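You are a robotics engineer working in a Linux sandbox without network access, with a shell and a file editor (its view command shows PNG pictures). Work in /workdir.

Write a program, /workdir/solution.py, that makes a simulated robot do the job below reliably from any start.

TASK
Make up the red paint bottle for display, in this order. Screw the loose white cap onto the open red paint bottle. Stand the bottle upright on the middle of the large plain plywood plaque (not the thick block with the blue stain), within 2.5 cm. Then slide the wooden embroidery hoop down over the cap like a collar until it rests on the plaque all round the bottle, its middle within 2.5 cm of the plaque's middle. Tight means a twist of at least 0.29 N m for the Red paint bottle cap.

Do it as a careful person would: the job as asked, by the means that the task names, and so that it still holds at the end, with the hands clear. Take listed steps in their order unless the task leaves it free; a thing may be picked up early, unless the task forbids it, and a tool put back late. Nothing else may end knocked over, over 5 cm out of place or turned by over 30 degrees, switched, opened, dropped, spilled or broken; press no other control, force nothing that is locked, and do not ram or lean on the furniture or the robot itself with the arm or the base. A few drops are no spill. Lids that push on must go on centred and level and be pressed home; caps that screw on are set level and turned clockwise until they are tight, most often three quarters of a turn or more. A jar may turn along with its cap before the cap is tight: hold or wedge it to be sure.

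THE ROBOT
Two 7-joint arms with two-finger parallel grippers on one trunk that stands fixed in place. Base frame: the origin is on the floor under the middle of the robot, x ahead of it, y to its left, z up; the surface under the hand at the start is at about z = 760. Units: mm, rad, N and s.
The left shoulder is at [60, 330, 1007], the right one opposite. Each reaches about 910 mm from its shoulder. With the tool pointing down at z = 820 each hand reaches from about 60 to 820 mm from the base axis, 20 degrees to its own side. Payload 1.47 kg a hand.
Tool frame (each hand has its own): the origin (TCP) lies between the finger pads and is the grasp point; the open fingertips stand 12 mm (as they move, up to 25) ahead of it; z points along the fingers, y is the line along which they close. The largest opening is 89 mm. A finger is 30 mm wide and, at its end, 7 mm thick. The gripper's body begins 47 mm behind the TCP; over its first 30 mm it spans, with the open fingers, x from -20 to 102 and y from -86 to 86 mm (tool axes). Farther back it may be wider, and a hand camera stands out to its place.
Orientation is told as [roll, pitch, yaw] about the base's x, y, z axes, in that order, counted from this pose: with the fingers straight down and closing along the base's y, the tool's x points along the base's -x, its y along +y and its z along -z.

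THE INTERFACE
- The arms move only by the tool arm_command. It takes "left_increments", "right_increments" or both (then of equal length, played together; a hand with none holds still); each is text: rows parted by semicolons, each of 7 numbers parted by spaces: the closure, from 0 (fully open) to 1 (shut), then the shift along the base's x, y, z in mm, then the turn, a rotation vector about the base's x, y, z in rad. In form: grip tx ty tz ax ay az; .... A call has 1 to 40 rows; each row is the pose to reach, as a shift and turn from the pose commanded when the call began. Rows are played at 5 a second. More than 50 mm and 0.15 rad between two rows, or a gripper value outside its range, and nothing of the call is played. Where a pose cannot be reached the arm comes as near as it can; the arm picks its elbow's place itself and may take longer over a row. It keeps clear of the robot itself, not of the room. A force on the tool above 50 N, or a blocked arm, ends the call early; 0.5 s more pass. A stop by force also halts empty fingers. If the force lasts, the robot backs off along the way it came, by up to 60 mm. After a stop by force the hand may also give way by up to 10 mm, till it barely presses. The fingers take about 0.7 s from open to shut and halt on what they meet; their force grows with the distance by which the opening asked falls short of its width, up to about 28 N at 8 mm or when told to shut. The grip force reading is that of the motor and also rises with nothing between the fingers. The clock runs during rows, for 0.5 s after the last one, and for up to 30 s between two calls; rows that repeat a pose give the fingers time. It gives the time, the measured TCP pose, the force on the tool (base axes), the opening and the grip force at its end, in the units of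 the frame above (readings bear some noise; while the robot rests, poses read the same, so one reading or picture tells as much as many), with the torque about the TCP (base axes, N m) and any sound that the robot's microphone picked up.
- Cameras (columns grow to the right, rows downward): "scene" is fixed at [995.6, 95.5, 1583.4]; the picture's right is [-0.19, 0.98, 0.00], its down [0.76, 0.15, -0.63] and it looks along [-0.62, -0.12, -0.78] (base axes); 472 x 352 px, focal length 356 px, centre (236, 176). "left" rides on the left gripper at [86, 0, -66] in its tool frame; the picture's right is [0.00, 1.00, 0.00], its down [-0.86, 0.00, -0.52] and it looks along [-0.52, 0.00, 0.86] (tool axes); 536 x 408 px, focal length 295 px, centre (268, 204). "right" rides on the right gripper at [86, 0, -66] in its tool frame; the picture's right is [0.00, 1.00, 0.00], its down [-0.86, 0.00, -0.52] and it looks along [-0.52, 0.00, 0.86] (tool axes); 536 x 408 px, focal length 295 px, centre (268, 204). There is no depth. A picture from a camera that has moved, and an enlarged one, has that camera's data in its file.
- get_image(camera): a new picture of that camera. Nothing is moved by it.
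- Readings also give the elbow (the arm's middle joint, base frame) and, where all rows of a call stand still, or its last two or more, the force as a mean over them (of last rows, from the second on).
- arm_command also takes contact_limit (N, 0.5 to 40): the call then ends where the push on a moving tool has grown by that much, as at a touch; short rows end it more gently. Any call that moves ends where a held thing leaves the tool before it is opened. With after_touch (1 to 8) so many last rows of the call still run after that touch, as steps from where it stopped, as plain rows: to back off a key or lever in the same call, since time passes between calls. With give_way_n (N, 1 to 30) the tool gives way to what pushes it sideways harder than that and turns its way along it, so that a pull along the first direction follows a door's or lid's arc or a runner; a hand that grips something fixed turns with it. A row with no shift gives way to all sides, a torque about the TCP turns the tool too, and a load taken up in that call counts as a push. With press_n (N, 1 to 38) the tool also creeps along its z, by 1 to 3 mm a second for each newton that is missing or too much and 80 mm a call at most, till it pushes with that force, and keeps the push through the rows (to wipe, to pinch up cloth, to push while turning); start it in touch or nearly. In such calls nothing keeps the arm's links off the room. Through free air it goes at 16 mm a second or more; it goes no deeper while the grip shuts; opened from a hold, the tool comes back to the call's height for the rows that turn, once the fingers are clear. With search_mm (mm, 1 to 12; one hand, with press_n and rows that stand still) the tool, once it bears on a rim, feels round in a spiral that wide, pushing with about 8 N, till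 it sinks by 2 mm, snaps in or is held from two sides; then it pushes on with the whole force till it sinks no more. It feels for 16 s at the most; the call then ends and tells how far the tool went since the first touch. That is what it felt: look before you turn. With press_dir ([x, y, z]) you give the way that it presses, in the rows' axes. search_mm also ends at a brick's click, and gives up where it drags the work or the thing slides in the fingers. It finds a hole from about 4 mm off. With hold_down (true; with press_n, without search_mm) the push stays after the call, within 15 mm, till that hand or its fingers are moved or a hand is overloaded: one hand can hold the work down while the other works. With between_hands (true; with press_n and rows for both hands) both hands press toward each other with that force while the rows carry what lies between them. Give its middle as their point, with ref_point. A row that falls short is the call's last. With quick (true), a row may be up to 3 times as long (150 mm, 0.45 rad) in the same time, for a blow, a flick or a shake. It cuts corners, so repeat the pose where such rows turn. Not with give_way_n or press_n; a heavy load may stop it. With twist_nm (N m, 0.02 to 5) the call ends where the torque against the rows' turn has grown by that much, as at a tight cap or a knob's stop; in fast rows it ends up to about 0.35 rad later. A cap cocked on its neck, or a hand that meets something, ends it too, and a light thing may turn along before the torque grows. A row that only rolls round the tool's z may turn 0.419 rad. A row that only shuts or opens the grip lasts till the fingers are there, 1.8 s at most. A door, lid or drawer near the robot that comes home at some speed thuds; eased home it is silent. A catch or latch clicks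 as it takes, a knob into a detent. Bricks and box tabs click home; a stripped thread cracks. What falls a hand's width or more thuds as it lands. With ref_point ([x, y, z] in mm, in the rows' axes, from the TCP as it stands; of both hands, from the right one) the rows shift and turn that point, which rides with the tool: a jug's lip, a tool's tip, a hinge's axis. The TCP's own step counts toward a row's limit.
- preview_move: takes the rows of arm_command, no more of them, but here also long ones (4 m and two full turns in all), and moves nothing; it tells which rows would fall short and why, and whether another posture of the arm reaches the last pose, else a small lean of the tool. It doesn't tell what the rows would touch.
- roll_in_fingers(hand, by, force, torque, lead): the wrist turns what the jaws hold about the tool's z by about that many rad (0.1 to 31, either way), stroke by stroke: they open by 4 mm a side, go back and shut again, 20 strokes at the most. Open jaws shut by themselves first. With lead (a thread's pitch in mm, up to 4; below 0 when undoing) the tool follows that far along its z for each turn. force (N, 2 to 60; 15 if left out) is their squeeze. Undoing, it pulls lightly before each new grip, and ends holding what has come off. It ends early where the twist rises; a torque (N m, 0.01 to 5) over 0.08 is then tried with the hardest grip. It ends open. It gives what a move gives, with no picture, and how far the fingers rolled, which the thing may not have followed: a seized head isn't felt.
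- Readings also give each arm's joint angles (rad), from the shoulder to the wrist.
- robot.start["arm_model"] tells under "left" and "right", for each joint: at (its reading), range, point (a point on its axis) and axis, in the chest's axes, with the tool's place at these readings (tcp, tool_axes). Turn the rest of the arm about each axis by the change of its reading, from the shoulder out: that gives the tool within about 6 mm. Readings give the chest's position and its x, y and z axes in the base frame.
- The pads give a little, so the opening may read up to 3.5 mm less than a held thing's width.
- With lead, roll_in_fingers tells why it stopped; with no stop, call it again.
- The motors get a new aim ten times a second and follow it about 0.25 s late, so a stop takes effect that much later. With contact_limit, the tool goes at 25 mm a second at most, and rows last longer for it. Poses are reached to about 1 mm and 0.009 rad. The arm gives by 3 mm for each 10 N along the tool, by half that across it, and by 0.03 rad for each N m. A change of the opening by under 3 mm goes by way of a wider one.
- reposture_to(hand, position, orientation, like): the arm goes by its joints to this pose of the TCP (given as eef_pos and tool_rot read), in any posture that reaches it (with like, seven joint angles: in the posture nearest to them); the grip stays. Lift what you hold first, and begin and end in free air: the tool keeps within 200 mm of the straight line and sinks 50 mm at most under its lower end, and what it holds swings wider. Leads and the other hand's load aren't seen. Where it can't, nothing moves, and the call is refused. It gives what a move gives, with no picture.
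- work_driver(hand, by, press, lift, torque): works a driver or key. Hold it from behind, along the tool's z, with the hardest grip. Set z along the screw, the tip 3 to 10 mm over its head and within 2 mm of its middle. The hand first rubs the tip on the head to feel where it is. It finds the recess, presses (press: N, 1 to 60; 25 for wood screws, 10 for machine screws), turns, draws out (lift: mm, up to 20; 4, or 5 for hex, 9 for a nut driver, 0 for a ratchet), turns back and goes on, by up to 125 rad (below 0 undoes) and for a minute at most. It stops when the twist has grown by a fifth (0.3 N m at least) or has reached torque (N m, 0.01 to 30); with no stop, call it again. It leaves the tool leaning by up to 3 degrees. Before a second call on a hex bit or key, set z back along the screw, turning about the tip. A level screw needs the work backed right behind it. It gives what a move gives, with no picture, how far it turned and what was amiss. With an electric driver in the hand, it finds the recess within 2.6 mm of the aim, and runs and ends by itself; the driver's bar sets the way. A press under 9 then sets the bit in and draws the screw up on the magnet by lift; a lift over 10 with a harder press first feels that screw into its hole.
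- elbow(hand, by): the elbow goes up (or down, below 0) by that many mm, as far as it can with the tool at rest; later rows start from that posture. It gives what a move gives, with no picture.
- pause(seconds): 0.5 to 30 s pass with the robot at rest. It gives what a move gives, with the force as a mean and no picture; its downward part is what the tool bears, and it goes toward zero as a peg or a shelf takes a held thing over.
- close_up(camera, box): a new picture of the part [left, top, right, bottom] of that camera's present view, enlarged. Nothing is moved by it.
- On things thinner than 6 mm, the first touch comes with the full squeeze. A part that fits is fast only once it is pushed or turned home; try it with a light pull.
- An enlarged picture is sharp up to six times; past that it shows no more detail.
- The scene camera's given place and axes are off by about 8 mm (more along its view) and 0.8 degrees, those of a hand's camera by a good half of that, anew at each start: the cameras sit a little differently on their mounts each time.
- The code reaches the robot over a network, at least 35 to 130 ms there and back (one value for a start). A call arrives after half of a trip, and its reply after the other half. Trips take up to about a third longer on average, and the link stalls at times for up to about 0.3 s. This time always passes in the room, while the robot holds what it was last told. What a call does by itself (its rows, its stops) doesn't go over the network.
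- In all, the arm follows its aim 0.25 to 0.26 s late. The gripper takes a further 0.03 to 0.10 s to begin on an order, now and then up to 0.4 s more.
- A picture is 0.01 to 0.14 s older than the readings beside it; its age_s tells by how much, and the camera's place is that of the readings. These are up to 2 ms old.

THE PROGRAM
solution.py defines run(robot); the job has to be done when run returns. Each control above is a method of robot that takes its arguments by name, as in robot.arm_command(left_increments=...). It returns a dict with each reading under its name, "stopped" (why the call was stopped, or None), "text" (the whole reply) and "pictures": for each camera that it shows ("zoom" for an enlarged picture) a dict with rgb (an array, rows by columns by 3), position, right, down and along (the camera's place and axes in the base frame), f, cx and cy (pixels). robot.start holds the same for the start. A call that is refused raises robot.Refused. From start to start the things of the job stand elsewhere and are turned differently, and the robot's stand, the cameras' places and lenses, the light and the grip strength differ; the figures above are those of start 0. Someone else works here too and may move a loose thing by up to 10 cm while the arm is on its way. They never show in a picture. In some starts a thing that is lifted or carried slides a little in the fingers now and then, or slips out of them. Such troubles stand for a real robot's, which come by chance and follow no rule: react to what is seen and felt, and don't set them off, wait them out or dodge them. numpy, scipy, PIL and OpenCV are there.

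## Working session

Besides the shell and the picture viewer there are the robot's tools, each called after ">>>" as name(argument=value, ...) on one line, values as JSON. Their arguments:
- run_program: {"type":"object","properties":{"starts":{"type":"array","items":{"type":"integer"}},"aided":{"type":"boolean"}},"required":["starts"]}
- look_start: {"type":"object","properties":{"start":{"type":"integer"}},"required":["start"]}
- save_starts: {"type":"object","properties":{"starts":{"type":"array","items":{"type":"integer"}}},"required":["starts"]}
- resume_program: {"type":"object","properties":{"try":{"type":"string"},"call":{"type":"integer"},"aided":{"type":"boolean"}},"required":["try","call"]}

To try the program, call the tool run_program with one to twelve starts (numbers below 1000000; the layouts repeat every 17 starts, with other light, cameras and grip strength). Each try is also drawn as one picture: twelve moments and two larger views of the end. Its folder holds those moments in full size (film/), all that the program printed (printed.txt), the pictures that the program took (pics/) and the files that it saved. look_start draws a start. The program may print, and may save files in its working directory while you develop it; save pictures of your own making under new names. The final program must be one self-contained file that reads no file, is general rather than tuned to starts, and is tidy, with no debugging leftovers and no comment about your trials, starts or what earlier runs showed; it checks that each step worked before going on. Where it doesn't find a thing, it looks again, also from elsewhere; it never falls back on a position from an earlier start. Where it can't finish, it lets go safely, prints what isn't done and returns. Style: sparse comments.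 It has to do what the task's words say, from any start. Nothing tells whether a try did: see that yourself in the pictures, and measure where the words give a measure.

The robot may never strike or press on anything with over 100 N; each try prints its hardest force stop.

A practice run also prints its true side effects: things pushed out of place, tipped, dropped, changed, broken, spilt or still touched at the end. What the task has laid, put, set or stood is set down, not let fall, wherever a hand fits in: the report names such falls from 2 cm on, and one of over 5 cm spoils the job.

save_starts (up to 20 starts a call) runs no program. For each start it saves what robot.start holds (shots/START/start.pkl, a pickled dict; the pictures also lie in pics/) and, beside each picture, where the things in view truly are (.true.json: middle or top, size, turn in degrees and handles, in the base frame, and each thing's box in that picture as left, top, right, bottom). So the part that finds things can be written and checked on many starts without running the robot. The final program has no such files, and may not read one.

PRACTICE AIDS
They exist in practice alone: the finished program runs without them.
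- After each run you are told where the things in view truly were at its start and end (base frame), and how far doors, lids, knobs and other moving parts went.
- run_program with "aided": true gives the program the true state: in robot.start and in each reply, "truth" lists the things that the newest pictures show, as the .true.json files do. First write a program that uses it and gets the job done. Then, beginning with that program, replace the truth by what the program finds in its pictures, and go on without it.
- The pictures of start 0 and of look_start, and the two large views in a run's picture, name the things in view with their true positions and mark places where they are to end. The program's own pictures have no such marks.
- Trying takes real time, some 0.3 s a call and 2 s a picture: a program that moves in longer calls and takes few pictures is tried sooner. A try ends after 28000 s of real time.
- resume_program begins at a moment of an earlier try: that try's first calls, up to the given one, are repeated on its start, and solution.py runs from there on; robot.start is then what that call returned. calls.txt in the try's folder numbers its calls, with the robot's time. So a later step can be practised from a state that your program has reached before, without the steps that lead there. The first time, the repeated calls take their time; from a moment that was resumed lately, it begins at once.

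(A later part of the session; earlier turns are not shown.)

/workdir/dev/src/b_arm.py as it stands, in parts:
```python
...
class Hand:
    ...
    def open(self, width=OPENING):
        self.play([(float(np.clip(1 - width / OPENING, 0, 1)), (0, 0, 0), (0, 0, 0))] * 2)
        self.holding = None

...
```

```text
look plaque right [752.0, -6.0, 764.0] 114.0 0 tcp [769.9 -61.1 813.2] w 10.1 t 183.0
   STOP arm_command 185.8 stopped in row 6 (right hand): the force on the tool changed by as much as was asked; the commanded pose now lies on the row's line, as far along as t
look hoop right [752.0, -6.0, 774.0] -111.0 0 tcp [704.7 -91.3 931.3] w 25.8 t 190.2
look bottle right [752.0, -6.0, 812.0] -45.0 0 tcp [704.7 -91.3 931.3] w 25.8 t 190.2
look plaque right [752.0, -6.0, 764.0] 114.0 0 tcp [704.7 -91.3 931.3] w 25.8 t 190.2
DONE

start 15: the program ran to its end; ended at 168 s after 114 calls; force stops 0; side effects: none; picture: runs/007_start15/film.png
truly, at the start (base frame, mm): red paint bottle middle [415.0, 49.0, 803.0], turned -170.0 degrees; plywood plaque middle [754.0, 60.0, 764.0], turned 20.0 degrees; embroidery hoop middle [442.0, 253.0, 765.0], turned -107.0 degrees; Red paint bottle cap middle [570.0, -100.0, 767.0], turned -90.0 degrees
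truly, at the end (base frame, mm): red paint bottle middle [755.0, 60.0, 812.0], turned 132.0 degrees; plywood plaque middle [754.0, 60.0, 764.0], turned 20.0 degrees; embroidery hoop middle [516.0, 200.0, 765.0], turned -107.0 degrees; Red paint bottle cap middle [755.0, 60.0, 851.0], turned 11.0 degrees
 line, as far along as t
   STOP arm_command 103.4 stopped in row 3 (right hand): the torque grew by the amount asked; the commanded pose is now the measured one
turned 9.442 twists [0.   0.36 0.36 0.32 0.38 0.38 0.4  0.46]
held cap left [415.0, 49.0, 842.0] 64.0 0 tcp [412.2  58.9 805.6] w 37.6 t 118.6
bottle plan right [66.86 14.32] [ 0.21  0.04  0.21  2.28 -1.91 -0.53  1.36]
look bottle right [415.0, 49.0, 803.0] -175.0 0 tcp [401.6  17.7 956. ] w 88.9 t 133.7
look bottle right [415.0, 49.0, 803.0] -175.0 0 tcp [398.3   9.2 846. ] w 88.9 t 135.2
held bottle right [415.0, 49.0, 803.0] -175.0 0 tcp [413.2  45.1 805.2] w 37.7 t 139.7
look plaque right [754.0, 60.0, 764.0] 20.0 0 tcp [645.1  54.7 822.5] w 37.7 t 144.7
look plaque right [754.0, 60.0, 764.0] 20.0 0 tcp [750.1  58.5 831.3] w 37.7 t 147.9
held bottle right [754.0, 60.0, 829.0] 133.0 0 tcp [750.1  58.5 831.3] w 37.7 t 147.9
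   STOP arm_command 150.8 stopped in row 6 (right hand): the force on the tool changed by as much as was asked; the commanded pose now lies on the row's line, as far along as t
look bottle right [755.0, 60.0, 812.0] 132.0 0 tcp [711.8  49.3 932.6] w 88.4 t 156.2
look plaque right [754.0, 60.0, 764.0] 20.0 0 tcp [711.8  49.3 932.6] w 88.4 t 156.2
hoop plan right 0 [56.75 29.32] [ 1.32  0.36 -0.27  2.06 -0.12 -0.05  0.24]
look hoop right [442.0, 253.0, 765.0] -107.0 0 tcp [371.6 255.4 937.8] w 32.2 t 162.6
look hoop right [516.0, 200.0, 765.0] -107.0 0 tcp [387.5 280.3 819.1] w 32.2 t 164.9
FAILED Retry('the hoop has been moved')
time_s: 167.7
left_eef_pos: [368.3, 473.7, 1089.6]
left_tool_rot: [0.0, -0.002, -2.702]
left_ft_force: [-0.1, 0.2, 0.4]
left_mean force: [-0.07, -0.01, 0.01]
left_ft_torque: [-0.01, 0.01, -0.03]
left_width: 88.8
left_grasp_force: 0.0
left_joint angles: [-0.412, -0.463, -0.019, 2.131, -0.009, 1.475, 0.012]
left_elbow: [-18.0, 299.6, 1294.0]
right_eef_pos: [387.3, 280.4, 819.0]
right_tool_rot: [0.002, 0.785, -2.148]
right_ft_force: [-0.5, -0.5, 0.2]
right_mean force: [-0.22, 0.0, 0.01]
right_ft_torque: [0.01, 0.01, 0.05]
right_width: 32.2
right_grasp_force: 0.0
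right_joint angles: [1.26, 0.702, -0.197, 1.929, -0.026, -0.258, 0.197]
right_elbow: [142.1, -114.3, 1198.3]
chest position: [-0.1, 0.1, 1007.0]
chest axes: [[1.0, 0.0, 0.0], [0.0, 1.0, 0.0], [0.0, 0.0, 1.0]] [('red paint bottle', [755.0, 60.0, 812.0], 0), ('plywood plaque', [754.0, 60.0, 764.0], 0), ('embroidery hoop', [516.0, 200.0, 765.0], 0), ('Red paint bottle cap', [755.0, 60.0, 851.0], 0)]

start 17: the program ran to its end; ended at 195 s after 146 calls; force stops 0; side effects: none; picture: runs/007_start17/film.png
truly, at the start (base frame, mm): red paint bottle middle [388.0, -155.0, 803.0], turned -30.0 degrees; plywood plaque middle [731.0, -62.0, 764.0], turned 101.0 degrees; embroidery hoop middle [457.0, 159.0, 765.0], turned 80.0 degrees; Red paint bottle cap middle [520.0, -150.0, 767.0], turned -90.0 degrees; rubber stamp middle [640.0, -385.0, 774.0], turned -104.0 degrees; cream mount board middle [650.0, -250.0, 761.0], turned -81.0 degrees
truly, at the end (base frame, mm): red paint bottle middle [732.0, -61.0, 812.0], turned -4.0 degrees; plywood plaque middle [731.0, -62.0, 764.0], turned 101.0 degrees; embroidery hoop middle [732.0, -61.0, 774.0], turned 51.0 degrees; rubber stamp middle [640.0, -385.0, 774.0], turned -104.0 degrees; plywood tag middle [650.0, -510.0, 762.0], turned -109.0 degrees
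0, -155.0, 803.0] -30.0 0 tcp [ 368.3 -126.   957.3] w 88.8 t 132.1
look bottle left [388.0, -155.0, 803.0] -30.0 0 tcp [ 365.2 -120.2  844.4] w 88.8 t 133.4
held bottle left [387.0, -156.0, 803.0] -30.0 0 tcp [ 383.9 -151.5  805.7] w 38.1 t 137.8
look plaque left [731.0, -62.0, 764.0] 101.0 0 tcp [624.6 -87.  822.6] w 38.1 t 143.2
look plaque left [731.0, -62.0, 764.0] 101.0 0 tcp [727.2 -60.9 833.4] w 38.1 t 146.4
held bottle left [732.0, -64.0, 831.0] -4.0 0 tcp [727.2 -60.9 833.4] w 38.1 t 146.4
   STOP arm_command 149.2 stopped in row 5 (left hand): the force on the tool changed by as much as was asked; the commanded pose now lies on the row's line, as far along as th
look bottle left [732.0, -61.0, 812.0] -4.0 0 tcp [691.  -39.6 932.6] w 88.4 t 154.4
look plaque left [731.0, -62.0, 764.0] 101.0 0 tcp [691.  -39.6 932.6] w 88.4 t 154.4
hoop plan right 1 [50.92 21.76] [ 0.2   0.2   0.6   2.33  0.09 -0.13 -0.24]
look hoop right [457.0, 159.0, 765.0] 80.0 0 tcp [479.2  94.2 937.4] w 32.4 t 163.4
look hoop right [457.0, 159.0, 765.0] 80.0 0 tcp [501.  115.7 819.9] w 32.4 t 164.8
   STOP arm_command 167.9 stopped in row 8 (right hand): the force on the tool changed by as much as was asked; the commanded pose now lies on the row's line, as far along as t
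held hoop right [455.0, 161.0, 765.0] 80.0 0 tcp [497.8 115.2 788.2] w 10.3 t 170.1
held hoop right [456.0, 162.0, 783.0] 80.0 0 tcp [498.3 116.  805.9] w 10.3 t 171.1
look plaque right [731.0, -62.0, 764.0] 101.0 0 tcp [628.6  -7.3 805.3] w 10.3 t 174.4
look bottle right [732.0, -61.0, 812.0] -4.0 0 tcp [628.6  -7.3 805.3] w 10.3 t 174.4
held hoop right [612.0, 54.0, 881.0] 52.0 0 tcp [627.5  -6.5 904.6] w 10.3 t 176.8
look plaque right [731.0, -62.0, 764.0] 101.0 0 tcp [ 747.  -121.3  905.2] w 10.3 t 179.9
held hoop right [732.0, -60.0, 881.0] 51.0 1 tcp [ 747.  -121.3  905.2] w 10.3 t 179.9
held hoop right [731.0, -62.0, 788.0] 51.0 1 tcp [ 745.7 -123.4  811.1] w 10.3 t 183.5
look plaque right [731.0, -62.0, 764.0] 101.0 0 tcp [ 745.7 -123.4  811.1] w 10.3 t 183.5
   STOP arm_command 186.2 stopped in row 5 (right hand): the force on the tool changed by as much as was asked; the commanded pose now lies on the row's line, as far along as t
look hoop right [732.0, -61.0, 774.0] 51.0 0 tcp [ 682.1 -148.2  931.3] w 25.8 t 190.6
look bottle right [732.0, -61.0, 812.0] -4.0 0 tcp [ 682.1 -148.2  931.3] w 25.8 t 190.6
look plaque right [731.0, -62.0, 764.0] 101.0 0 tcp [ 682.1 -148.2  931.3] w 25.8 t 190.6
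DONE
```

```bash
cd /workdir
cat > dev/recs.py <<'E'
import pickle,glob,sys
from PIL import Image,ImageDraw
d=sys.argv[1]; fs=sorted(glob.glob(d+'/rec*.pkl'))
ims=[]
for f in fs:
    r=pickle.load(open(f,'rb')); im=Image.fromarray(r['pic']['rgb']); ImageDraw.Draw(im).text((4,4),f[-6:-4]+' '+r['tag']+' '+r['kind'],fill=(255,255,0),font_size=24); ims.append(im)
w,h=320,244;n=5
W=Image.new('RGB',(w*n,h*((len(ims)+n-1)//n)))
for i,im in enumerate(ims): W.paste(im.resize((w,h),Image.LANCZOS),(w*(i%n),h*(i//n)))
W.save('dev/m.png')
E
python3 dev/recs.py runs/007_start13
```

```text
(no output)
```

View /workdir/dev/m.png

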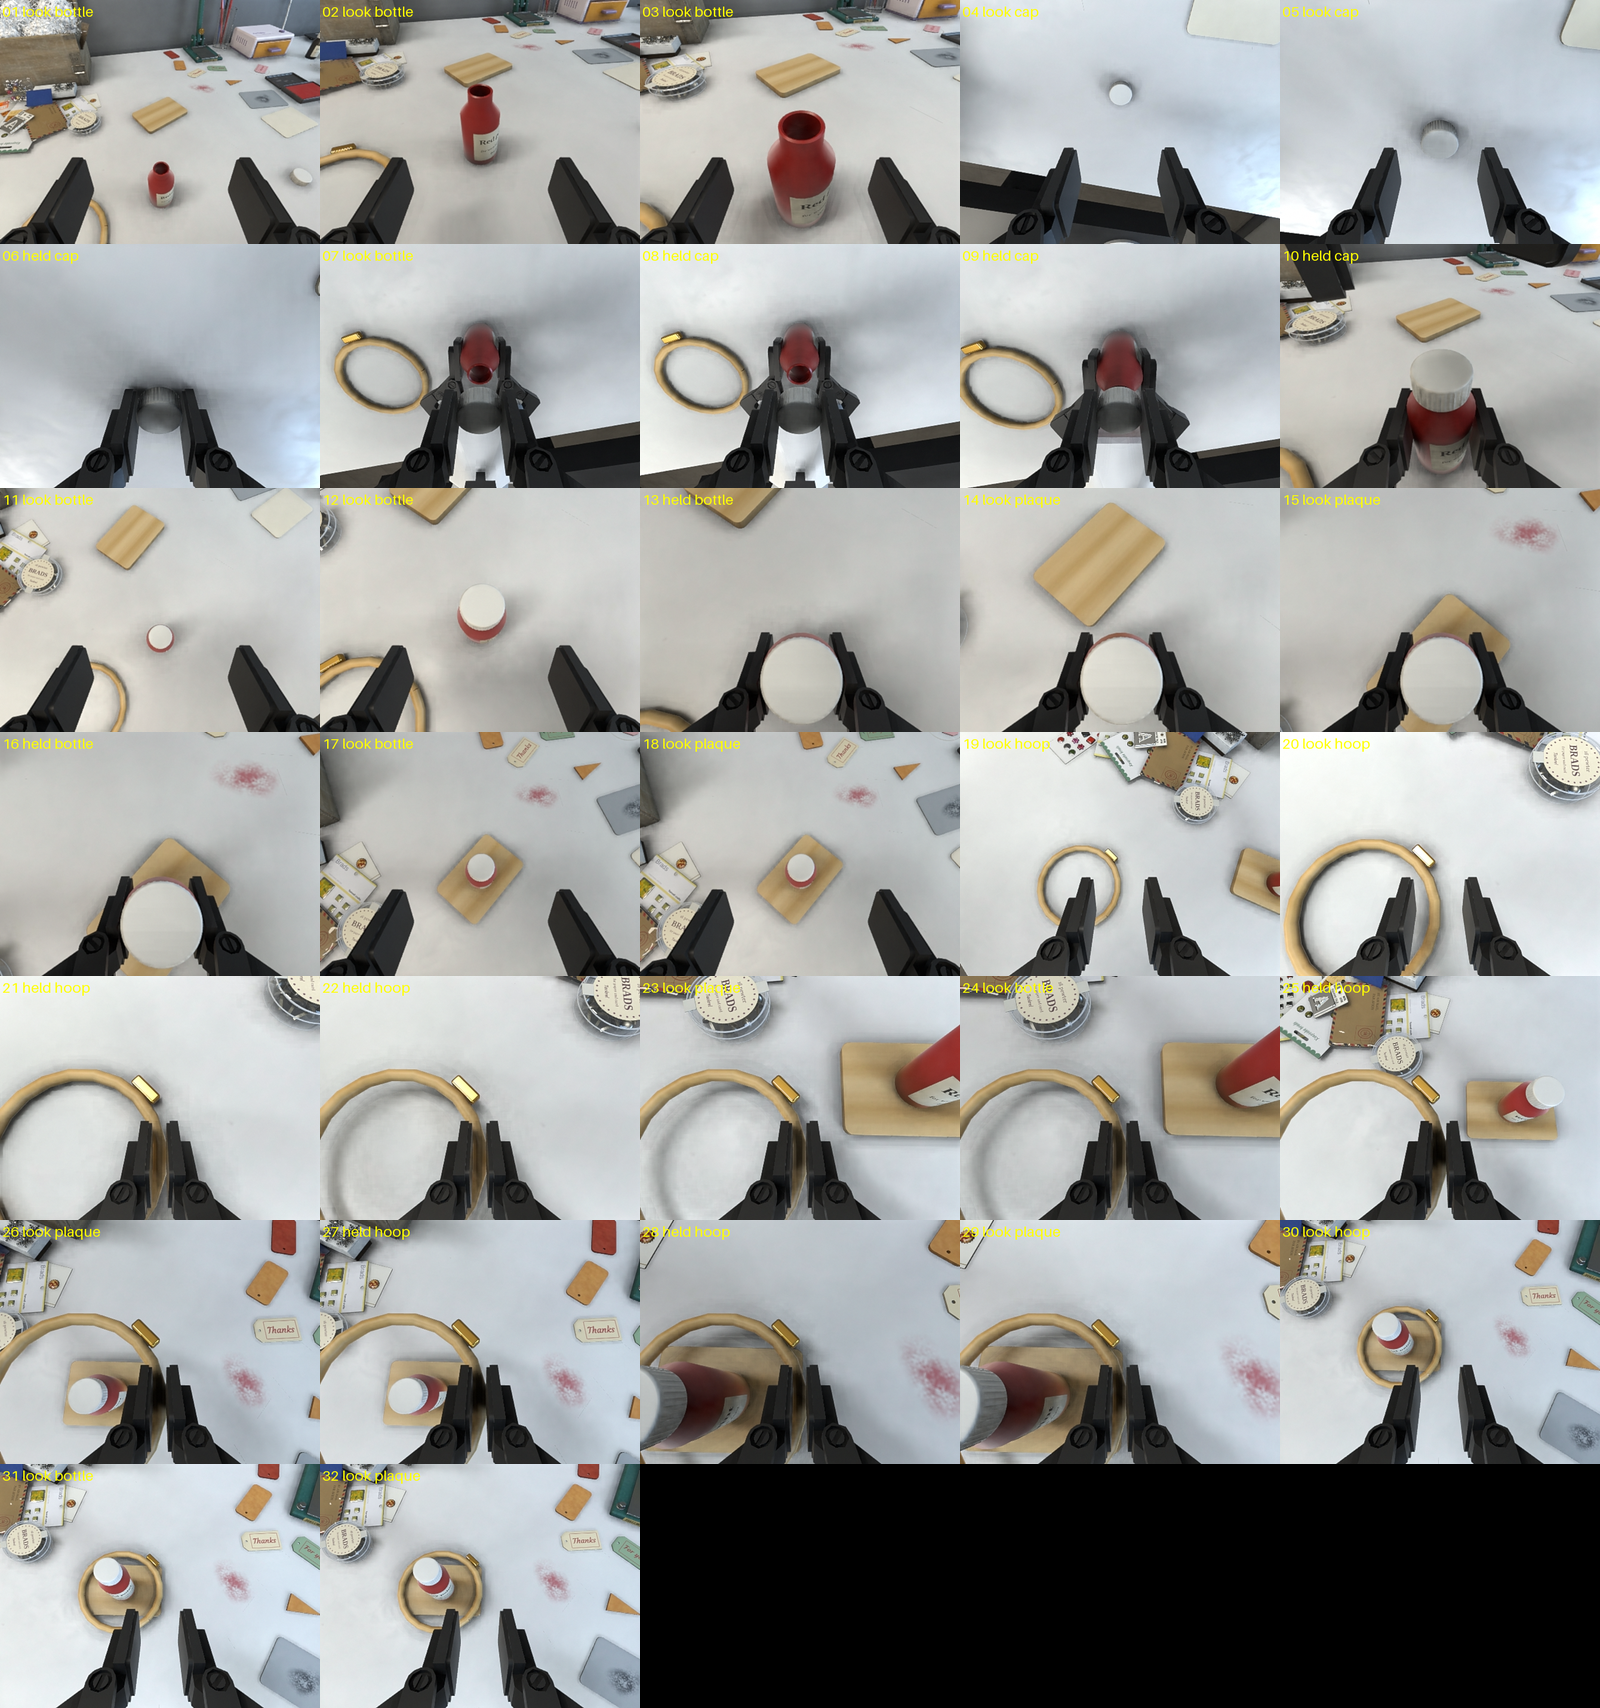

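```bash
cd /workdir && ls -la . dev dev/src runs && cat dev/src/a_head.py dev/src/b_arm.py
```

```text
.:
total 64
drwxr-xr-x  7 agent agent  4096 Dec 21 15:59 .
drwxr-xr-x 22 root  root   4096 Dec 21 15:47 ..
drwxr-xr-x  3 agent agent  4096 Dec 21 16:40 dev
drwxr-xr-x  2 agent agent  4096 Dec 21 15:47 pics
drwxr-xr-x 20 agent agent  4096 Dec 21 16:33 runs
drwxr-xr-x 19 agent agent  4096 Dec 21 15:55 shots
-rw-r--r--  1 agent agent 29970 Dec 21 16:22 solution.py
drwxr-xr-x  3 agent agent  4096 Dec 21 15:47 start0

dev:
total 10096
drwxr-xr-x 3 agent agent    4096 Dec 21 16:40 .
drwxr-xr-x 7 agent agent    4096 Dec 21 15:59 ..
-rw-r--r-- 1 agent agent    3753 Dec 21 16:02 base.py
-rw-r--r-- 1 agent agent 1437623 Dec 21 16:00 grip.png
-rw-r--r-- 1 agent agent 1471437 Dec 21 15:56 hands.png
-rw-r--r-- 1 agent agent     808 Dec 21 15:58 k1.py
-rw-r--r-- 1 agent agent    1786 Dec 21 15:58 kin.py
-rw-r--r-- 1 agent agent 3102505 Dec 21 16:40 m.png
-rw-r--r-- 1 agent agent     380 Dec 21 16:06 mont.py
-rw-r--r-- 1 agent agent  641110 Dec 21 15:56 objs.png
-rw-r--r-- 1 agent agent    1318 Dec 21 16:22 plan_test.py
-rw-r--r-- 1 agent agent     479 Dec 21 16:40 recs.py
-rw-r--r-- 1 agent agent 1264457 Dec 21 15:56 scenes0.png
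-rw-r--r-- 1 agent agent 1126075 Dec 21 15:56 scenes12.png
-rw-r--r-- 1 agent agent 1234476 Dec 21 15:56 scenes6.png
drwxr-xr-x 2 agent agent    4096 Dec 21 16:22 src
-rw-r--r-- 1 agent agent     970 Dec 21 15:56 summ.py
-rw-r--r-- 1 agent agent    1047 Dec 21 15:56 summ2.py
-rw-r--r-- 1 agent agent    1052 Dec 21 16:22 t.py

dev/src:
total 44
drwxr-xr-x 2 agent agent  4096 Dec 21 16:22 .
drwxr-xr-x 3 agent agent  4096 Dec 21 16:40 ..
-rw-r--r-- 1 agent agent  2626 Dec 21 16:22 a_head.py
-rw-r--r-- 1 agent agent  8184 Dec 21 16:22 b_arm.py
-rw-r--r-- 1 agent agent  2468 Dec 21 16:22 c_truth.py
-rw-r--r-- 1 agent agent 16156 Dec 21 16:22 d_job.py
-rw-r--r-- 1 agent agent   536 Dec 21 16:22 e_devrun.py

runs:
total 80
drwxr-xr-x 20 agent agent 4096 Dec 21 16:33 .
drwxr-xr-x  7 agent agent 4096 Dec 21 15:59 ..
drwxr-xr-x  4 agent agent 4096 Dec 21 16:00 002_start0
drwxr-xr-x  4 agent agent 4096 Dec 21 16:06 003_start0
drwxr-xr-x  4 agent agent 4096 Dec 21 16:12 004_start0
drwxr-xr-x  3 agent agent 4096 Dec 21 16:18 005_start0
drwxr-xr-x  4 agent agent 4096 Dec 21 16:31 006_start0
drwxr-xr-x  4 agent agent 4096 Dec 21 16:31 006_start2
drwxr-xr-x  4 agent agent 4096 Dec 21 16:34 007_start1
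drwxr-xr-x  4 agent agent 4096 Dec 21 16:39 007_start10
drwxr-xr-x  4 agent agent 4096 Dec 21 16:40 007_start11
drwxr-xr-x  4 agent agent 4096 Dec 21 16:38 007_start12
drwxr-xr-x  4 agent agent 4096 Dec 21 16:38 007_start13
drwxr-xr-x  4 agent agent 4096 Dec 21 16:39 007_start15
drwxr-xr-x  4 agent agent 4096 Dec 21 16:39 007_start17
drwxr-xr-x  4 agent agent 4096 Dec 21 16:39 007_start4
drwxr-xr-x  4 agent agent 4096 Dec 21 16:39 007_start5
drwxr-xr-x  4 agent agent 4096 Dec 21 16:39 007_start6
drwxr-xr-x  4 agent agent 4096 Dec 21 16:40 007_start8
drwxr-xr-x  4 agent agent 4096 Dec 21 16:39 007_start9
"""Cap the red paint bottle, stand it on the plywood plaque and collar it with the hoop."""
import cv2
import numpy as np
from scipy import ndimage
from scipy.optimize import least_squares
from scipy.spatial.transform import Rotation

# Lengths in mm. A thing's place is the middle of its underside.
TABLE = 760.0
BOTTLE_R, BOTTLE_H, NECK_R = 19.0, 86.0, 12.0
CAP_R, CAP_H, CAPPED_H = 14.3, 14.0, 89.5
HOOP_R, TUBE_R = 60.0, 5.0
PLAQUE_SIZE, PLAQUE_H = (120.0, 80.0), 9.0
OPENING = 88.9
TIGHT, TWIST_AIM, PITCH = 0.29, 0.45, 3.0

UP = np.array([0.0, 0.0, 1.0])
TOOL_DOWN = np.diag([-1.0, 1.0, -1.0])
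rad = np.radians
norm = np.linalg.norm


class Retry(Exception):
    """A step went wrong in a way that a new look and another go may mend."""


class GiveUp(Exception):
    """The job cannot be finished."""


def wrap(a):
    return (a + np.pi) % (2 * np.pi) - np.pi


def heading(a):
    return np.array([np.cos(a), np.sin(a), 0.0])


def bearing(v):
    return float(np.arctan2(v[1], v[0]))


def at_height(p, z):
    return np.array([p[0], p[1], z], float)


def apart(a, b):
    return float(np.hypot(a[0] - b[0], a[1] - b[1]))


def turn(v):
    return cv2.Rodrigues(np.array(v, float))[0]


def turn_between(a, b):
    return Rotation.from_matrix(b @ a.T).as_rotvec()


def aim(azimuth, tilt=0.0):
    """Tool axes for fingers leaning from straight down toward the azimuth, camera on top."""
    z = np.sin(tilt) * heading(azimuth) - np.cos(tilt) * UP
    x = np.cos(tilt) * heading(azimuth) + np.sin(tilt) * UP
    return np.column_stack([x, np.cross(z, x), z])


def tip_reach(width):
    """How far the fingertips stand ahead of the TCP at this opening."""
    return float(np.interp(width, [0, 10, 28, 38, 52, 70, OPENING],
                           [24.5, 24.5, 24.2, 23.6, 22.0, 18.3, 12.0]))


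def hand_balls(p, R, width):
    """The hand as rows of x, y, z, radius."""
    w, tip = width / 2, tip_reach(width)
    balls = [(0, 0, -70, 30), (0, 0, -110, 38), (0, 0, -160, 42), (0, 0, -210, 48),
             (90, 0, -84, 19), (60, 0, -104, 9), (-43, 0, -93, 19), (-43, 0, -108, 19)]
    for s in (-1, 1):
        balls += [(0, s * 28, -70, 27), (0, s * min(46 + w, 78), -43 - w / 3, 10),
                  (0, s * (w + 22), -34, 11), (0, s * (w + 8), -16, 13)]
        balls += [(x, s * (w + 4), tip - d, 7) for x in (-9, 9) for d in (6, 20)]
    balls = np.array(balls, float)
    return np.column_stack([p + balls[:, :3] @ R.T, balls[:, 3]])


def gap(a, b):
    if not len(a) or not len(b):
        return np.inf
    return float((norm(a[:, None, :3] - b[None, :, :3], axis=2) - a[:, 3:] - b[:, 3]).min())


class Arm:
    """Kinematics of one arm, for choosing postures."""

    def __init__(self, start, name):
        model = start["arm_model"][name]
        axes, origin = np.array(start["chest axes"]).T, np.array(start["chest position"])
        self.at, self.limits = np.array(model["at"]), np.array(model["range"])
        self.points = np.array(model["point"]) @ axes.T + origin
        self.axes = np.array(model["axis"]) @ axes.T
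        self.axes /= norm(self.axes, axis=1)[:, None]
        self.tcp = axes @ np.array(model["tcp"]) + origin
        self.tool = axes @ np.array(model["tool_axes"]).T
        self.shoulder = self.points[1]
        self.sense = np.sign(self.axes[0, 2])

    def forward(self, q):
        R, t = np.eye(3), np.zeros(3)
        points, axes = np.empty((7, 3)), np.empty((7, 3))
        for i in range(7):
            points[i], axes[i] = R @ self.points[i] + t, R @ self.axes[i]
            R = R @ turn(self.axes[i] * (q[i] - self.at[i]))
            t = points[i] - R @ self.points[i]
        return R @ self.tcp + t, R @ self.tool, points, axes

    def solve(self, p, R, q, steps=40):
        q = np.array(q, float)
        for _ in range(steps):
            p1, R1, points, axes = self.forward(q)
            error = np.r_[(p - p1) / 300, cv2.Rodrigues(R @ R1.T)[0].ravel()]
            if norm(error) < 2e-3:
                return q
            J = np.vstack([np.cross(axes, p1 - points).T / 300, axes.T])
            d = J.T @ np.linalg.solve(J @ J.T + 1e-3 * np.eye(6), error)
            q = np.clip(q + d * min(1, 0.4 / np.abs(d).max()), *self.limits.T)
        return None

    def strain(self, q):
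        """How awkward a posture is; infinite where it is unsafe."""
        if q is None:
            return np.inf
        tcp, _, points, _ = self.forward(q)
        elbow, wrist = points[3], points[5]
        margin = np.minimum(q - self.limits[:, 0], self.limits[:, 1] - q).min()
        stretch = norm(wrist - self.shoulder)
        trunk = min(apart(wrist, self.shoulder), apart(tcp, self.shoulder),
                    apart(wrist, (0, 0)), apart(wrist, self.shoulder * [1, -1, 1]))
        if (margin < 0.1 or stretch > 646 or trunk < 170 or q[3] > 2.85
                or wrist[2] < TABLE + 110 or elbow[2] < TABLE + 180 or apart(elbow, (0, 0)) < 160):
            return np.inf
        return (max(0, 0.6 - margin) * 3 + max(0, stretch - 600) / 30 + max(0, 280 - trunk) / 80
                + max(0, TABLE + 150 - wrist[2]) / 30 + 0.3 * abs(q[2]) + 0.1 * abs(q[4]))

    def posture(self, p, R):
        """An easy elbow-up posture for this pose, or None."""
        out = bearing(p - 247 * R[:, 2] - self.shoulder)
        roll = -self.sense * wrap(bearing(R[:, 0] + R[:, 2] * R[2, 0] / 2) - out)
        seeds = [[self.sense * out, 0.3, 0, 1.8, 0, 1.0, roll]]
        if R[2, 2] > -0.5:
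            seeds = [[self.sense * out + s * 0.3, 0.6, -s * 0.45, 2.1, s * 2.1, 1.3, -s * 2.6]
                     for s in (1, -1)]
        best = min((self.solve(p, R, q) for q in seeds), key=self.strain)
        return best if np.isfinite(self.strain(best)) else None

    def follow(self, q, poses):
        """The last posture and the worst strain on straight lines through these poses."""
        worst = self.strain(q)
        for p, R in poses:
            if not np.isfinite(worst):
                break
            p0, R0 = self.forward(q)[:2]
            w = turn_between(R0, R)
            n = int(max(norm(p - p0) / 70, norm(w) / 0.3)) + 1
            for k in range(1, n + 1):
                q = self.solve(p0 + (p - p0) * k / n, turn(w * k / n) @ R0, q, 12)
                worst = max(worst, self.strain(q))
                if not np.isfinite(worst):
                    break
        return q, worst


class Link:
    """The robot with its newest readings."""

    def __init__(self, robot):
        self.robot, self.now = robot, robot.start

    def call(self, control, **arguments):
        reply = getattr(self.robot, control)(**arguments)
        if "left_eef_pos" in reply:
            self.now = reply
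        return reply


class Hand:
    def __init__(self, link, name):
        self.link, self.name = link, name
        self.arm = Arm(link.now, name)
        self.closure = 0.0
        self.holding = None

    def reading(self, key):
        return np.array(self.link.now[f"{self.name}_{key}"], float)

    @property
    def p(self):
        return self.reading("eef_pos")

    @property
    def R(self):
        return Rotation.from_euler("xyz", self.reading("tool_rot")).as_matrix() @ TOOL_DOWN

    @property
    def width(self):
        return float(self.reading("width"))

    @property
    def balls(self):
        return hand_balls(self.p, self.R, self.width)

    def play(self, rows, **options):
        """Play rows of (closure, shift, turn); gives why the call stopped early, if it did."""
        text = ";".join(" ".join(f"{v:.4f}" for v in (c, *d, *w)) for c, d, w in rows)
        reply = self.link.call("arm_command", **{self.name + "_increments": text}, **options)
        self.closure = rows[-1][0]
        return reply["stopped"]

    def shift(self, d=(0, 0, 0), w=(0, 0, 0), speed=200.0, spin=0.65, ease=False, hold=0, **options):
        d, w = np.array(d, float), np.array(w, float)
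        n = int(max(norm(d) / speed, norm(w) / spin) * 5 * (1.5 if ease else 1)) + 1
        s = np.arange(n + 1) / n
        if ease:
            s = s * s * (3 - 2 * s)
        s = np.r_[s, np.ones(hold)]
        for i in range(0, len(s) - 1, 40):
            stopped = self.play([(self.closure, d * t, w * t) for t in s[i + 1:i + 41] - s[i]], **options)
            if stopped:
                return stopped
        return None

    def move(self, p, R=None, **options):
        return self.shift(p - self.p, (0, 0, 0) if R is None else turn_between(self.R, R), **options)

    def go(self, p, R=None, **options):
        stopped = self.move(p, R, **options)
        if stopped or norm(p - self.p) > 6:
            raise Retry(f"the {self.name} hand did not get there ({stopped or 'out of reach'})")

    def settle(self, p, R, within=0.7):
        for _ in range(3):
            d, w = p - self.p, turn_between(self.R, R)
            if norm(d) < within and norm(w) < 0.012:
                break
            self.shift(0.6 * d, 0.6 * w)

    def touch(self, d, force=3.0, speed=12.0):
        """Feel along d; true where something was met."""
        return bool(self.shift(d, speed=speed, contact_limit=force))

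    def open(self, width=OPENING):
        self.play([(float(np.clip(1 - width / OPENING, 0, 1)), (0, 0, 0), (0, 0, 0))] * 2)
        self.holding = None

    def shut(self):
        self.play([(1.0, (0, 0, 0), (0, 0, 0))] * 2)
        return self.width

    def rise(self, z):
        if self.p[2] < z - 5:
            self.move(at_height(self.p, z))

    def travel(self, p, R, q):
        """Go through free air, high over the table, to this pose in a posture like q."""
        for lift in (TABLE + 190, TABLE + 250, TABLE + 320):
            self.rise(lift)
            over = at_height(p, max(p[2], lift))
            goal = self.arm.solve(over, R, q)
            if goal is None:
                over, goal = p, q
            now = self.reading("joint angles")
            way = [hand_balls(*self.arm.forward(now + (goal - now) * t)[:2], OPENING)
                   for t in np.linspace(0.1, 0.9, 9)]
            if min((b[:, 2] - b[:, 3]).min() for b in way) > TABLE + 125:
                break
        angles = Rotation.from_matrix(R @ TOOL_DOWN).as_euler("xyz")
        try:
            self.link.call("reposture_to", hand=self.name, position=over.tolist(),
                           orientation=angles.tolist(), like=goal.tolist())
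        except self.link.robot.Refused as refusal:
            raise Retry(f"the {self.name} arm cannot get there ({refusal})")
        if norm(p - self.p) > 4:
            self.go(p, R)

    def park(self):
        out = np.sign(self.arm.shoulder[1]) * rad(25)
        p, R = at_height(self.arm.shoulder + 340 * heading(out), TABLE + 330), aim(out)
        if norm(p - self.p) > 20:
            self.travel(p, R, self.arm.posture(p, R))
```

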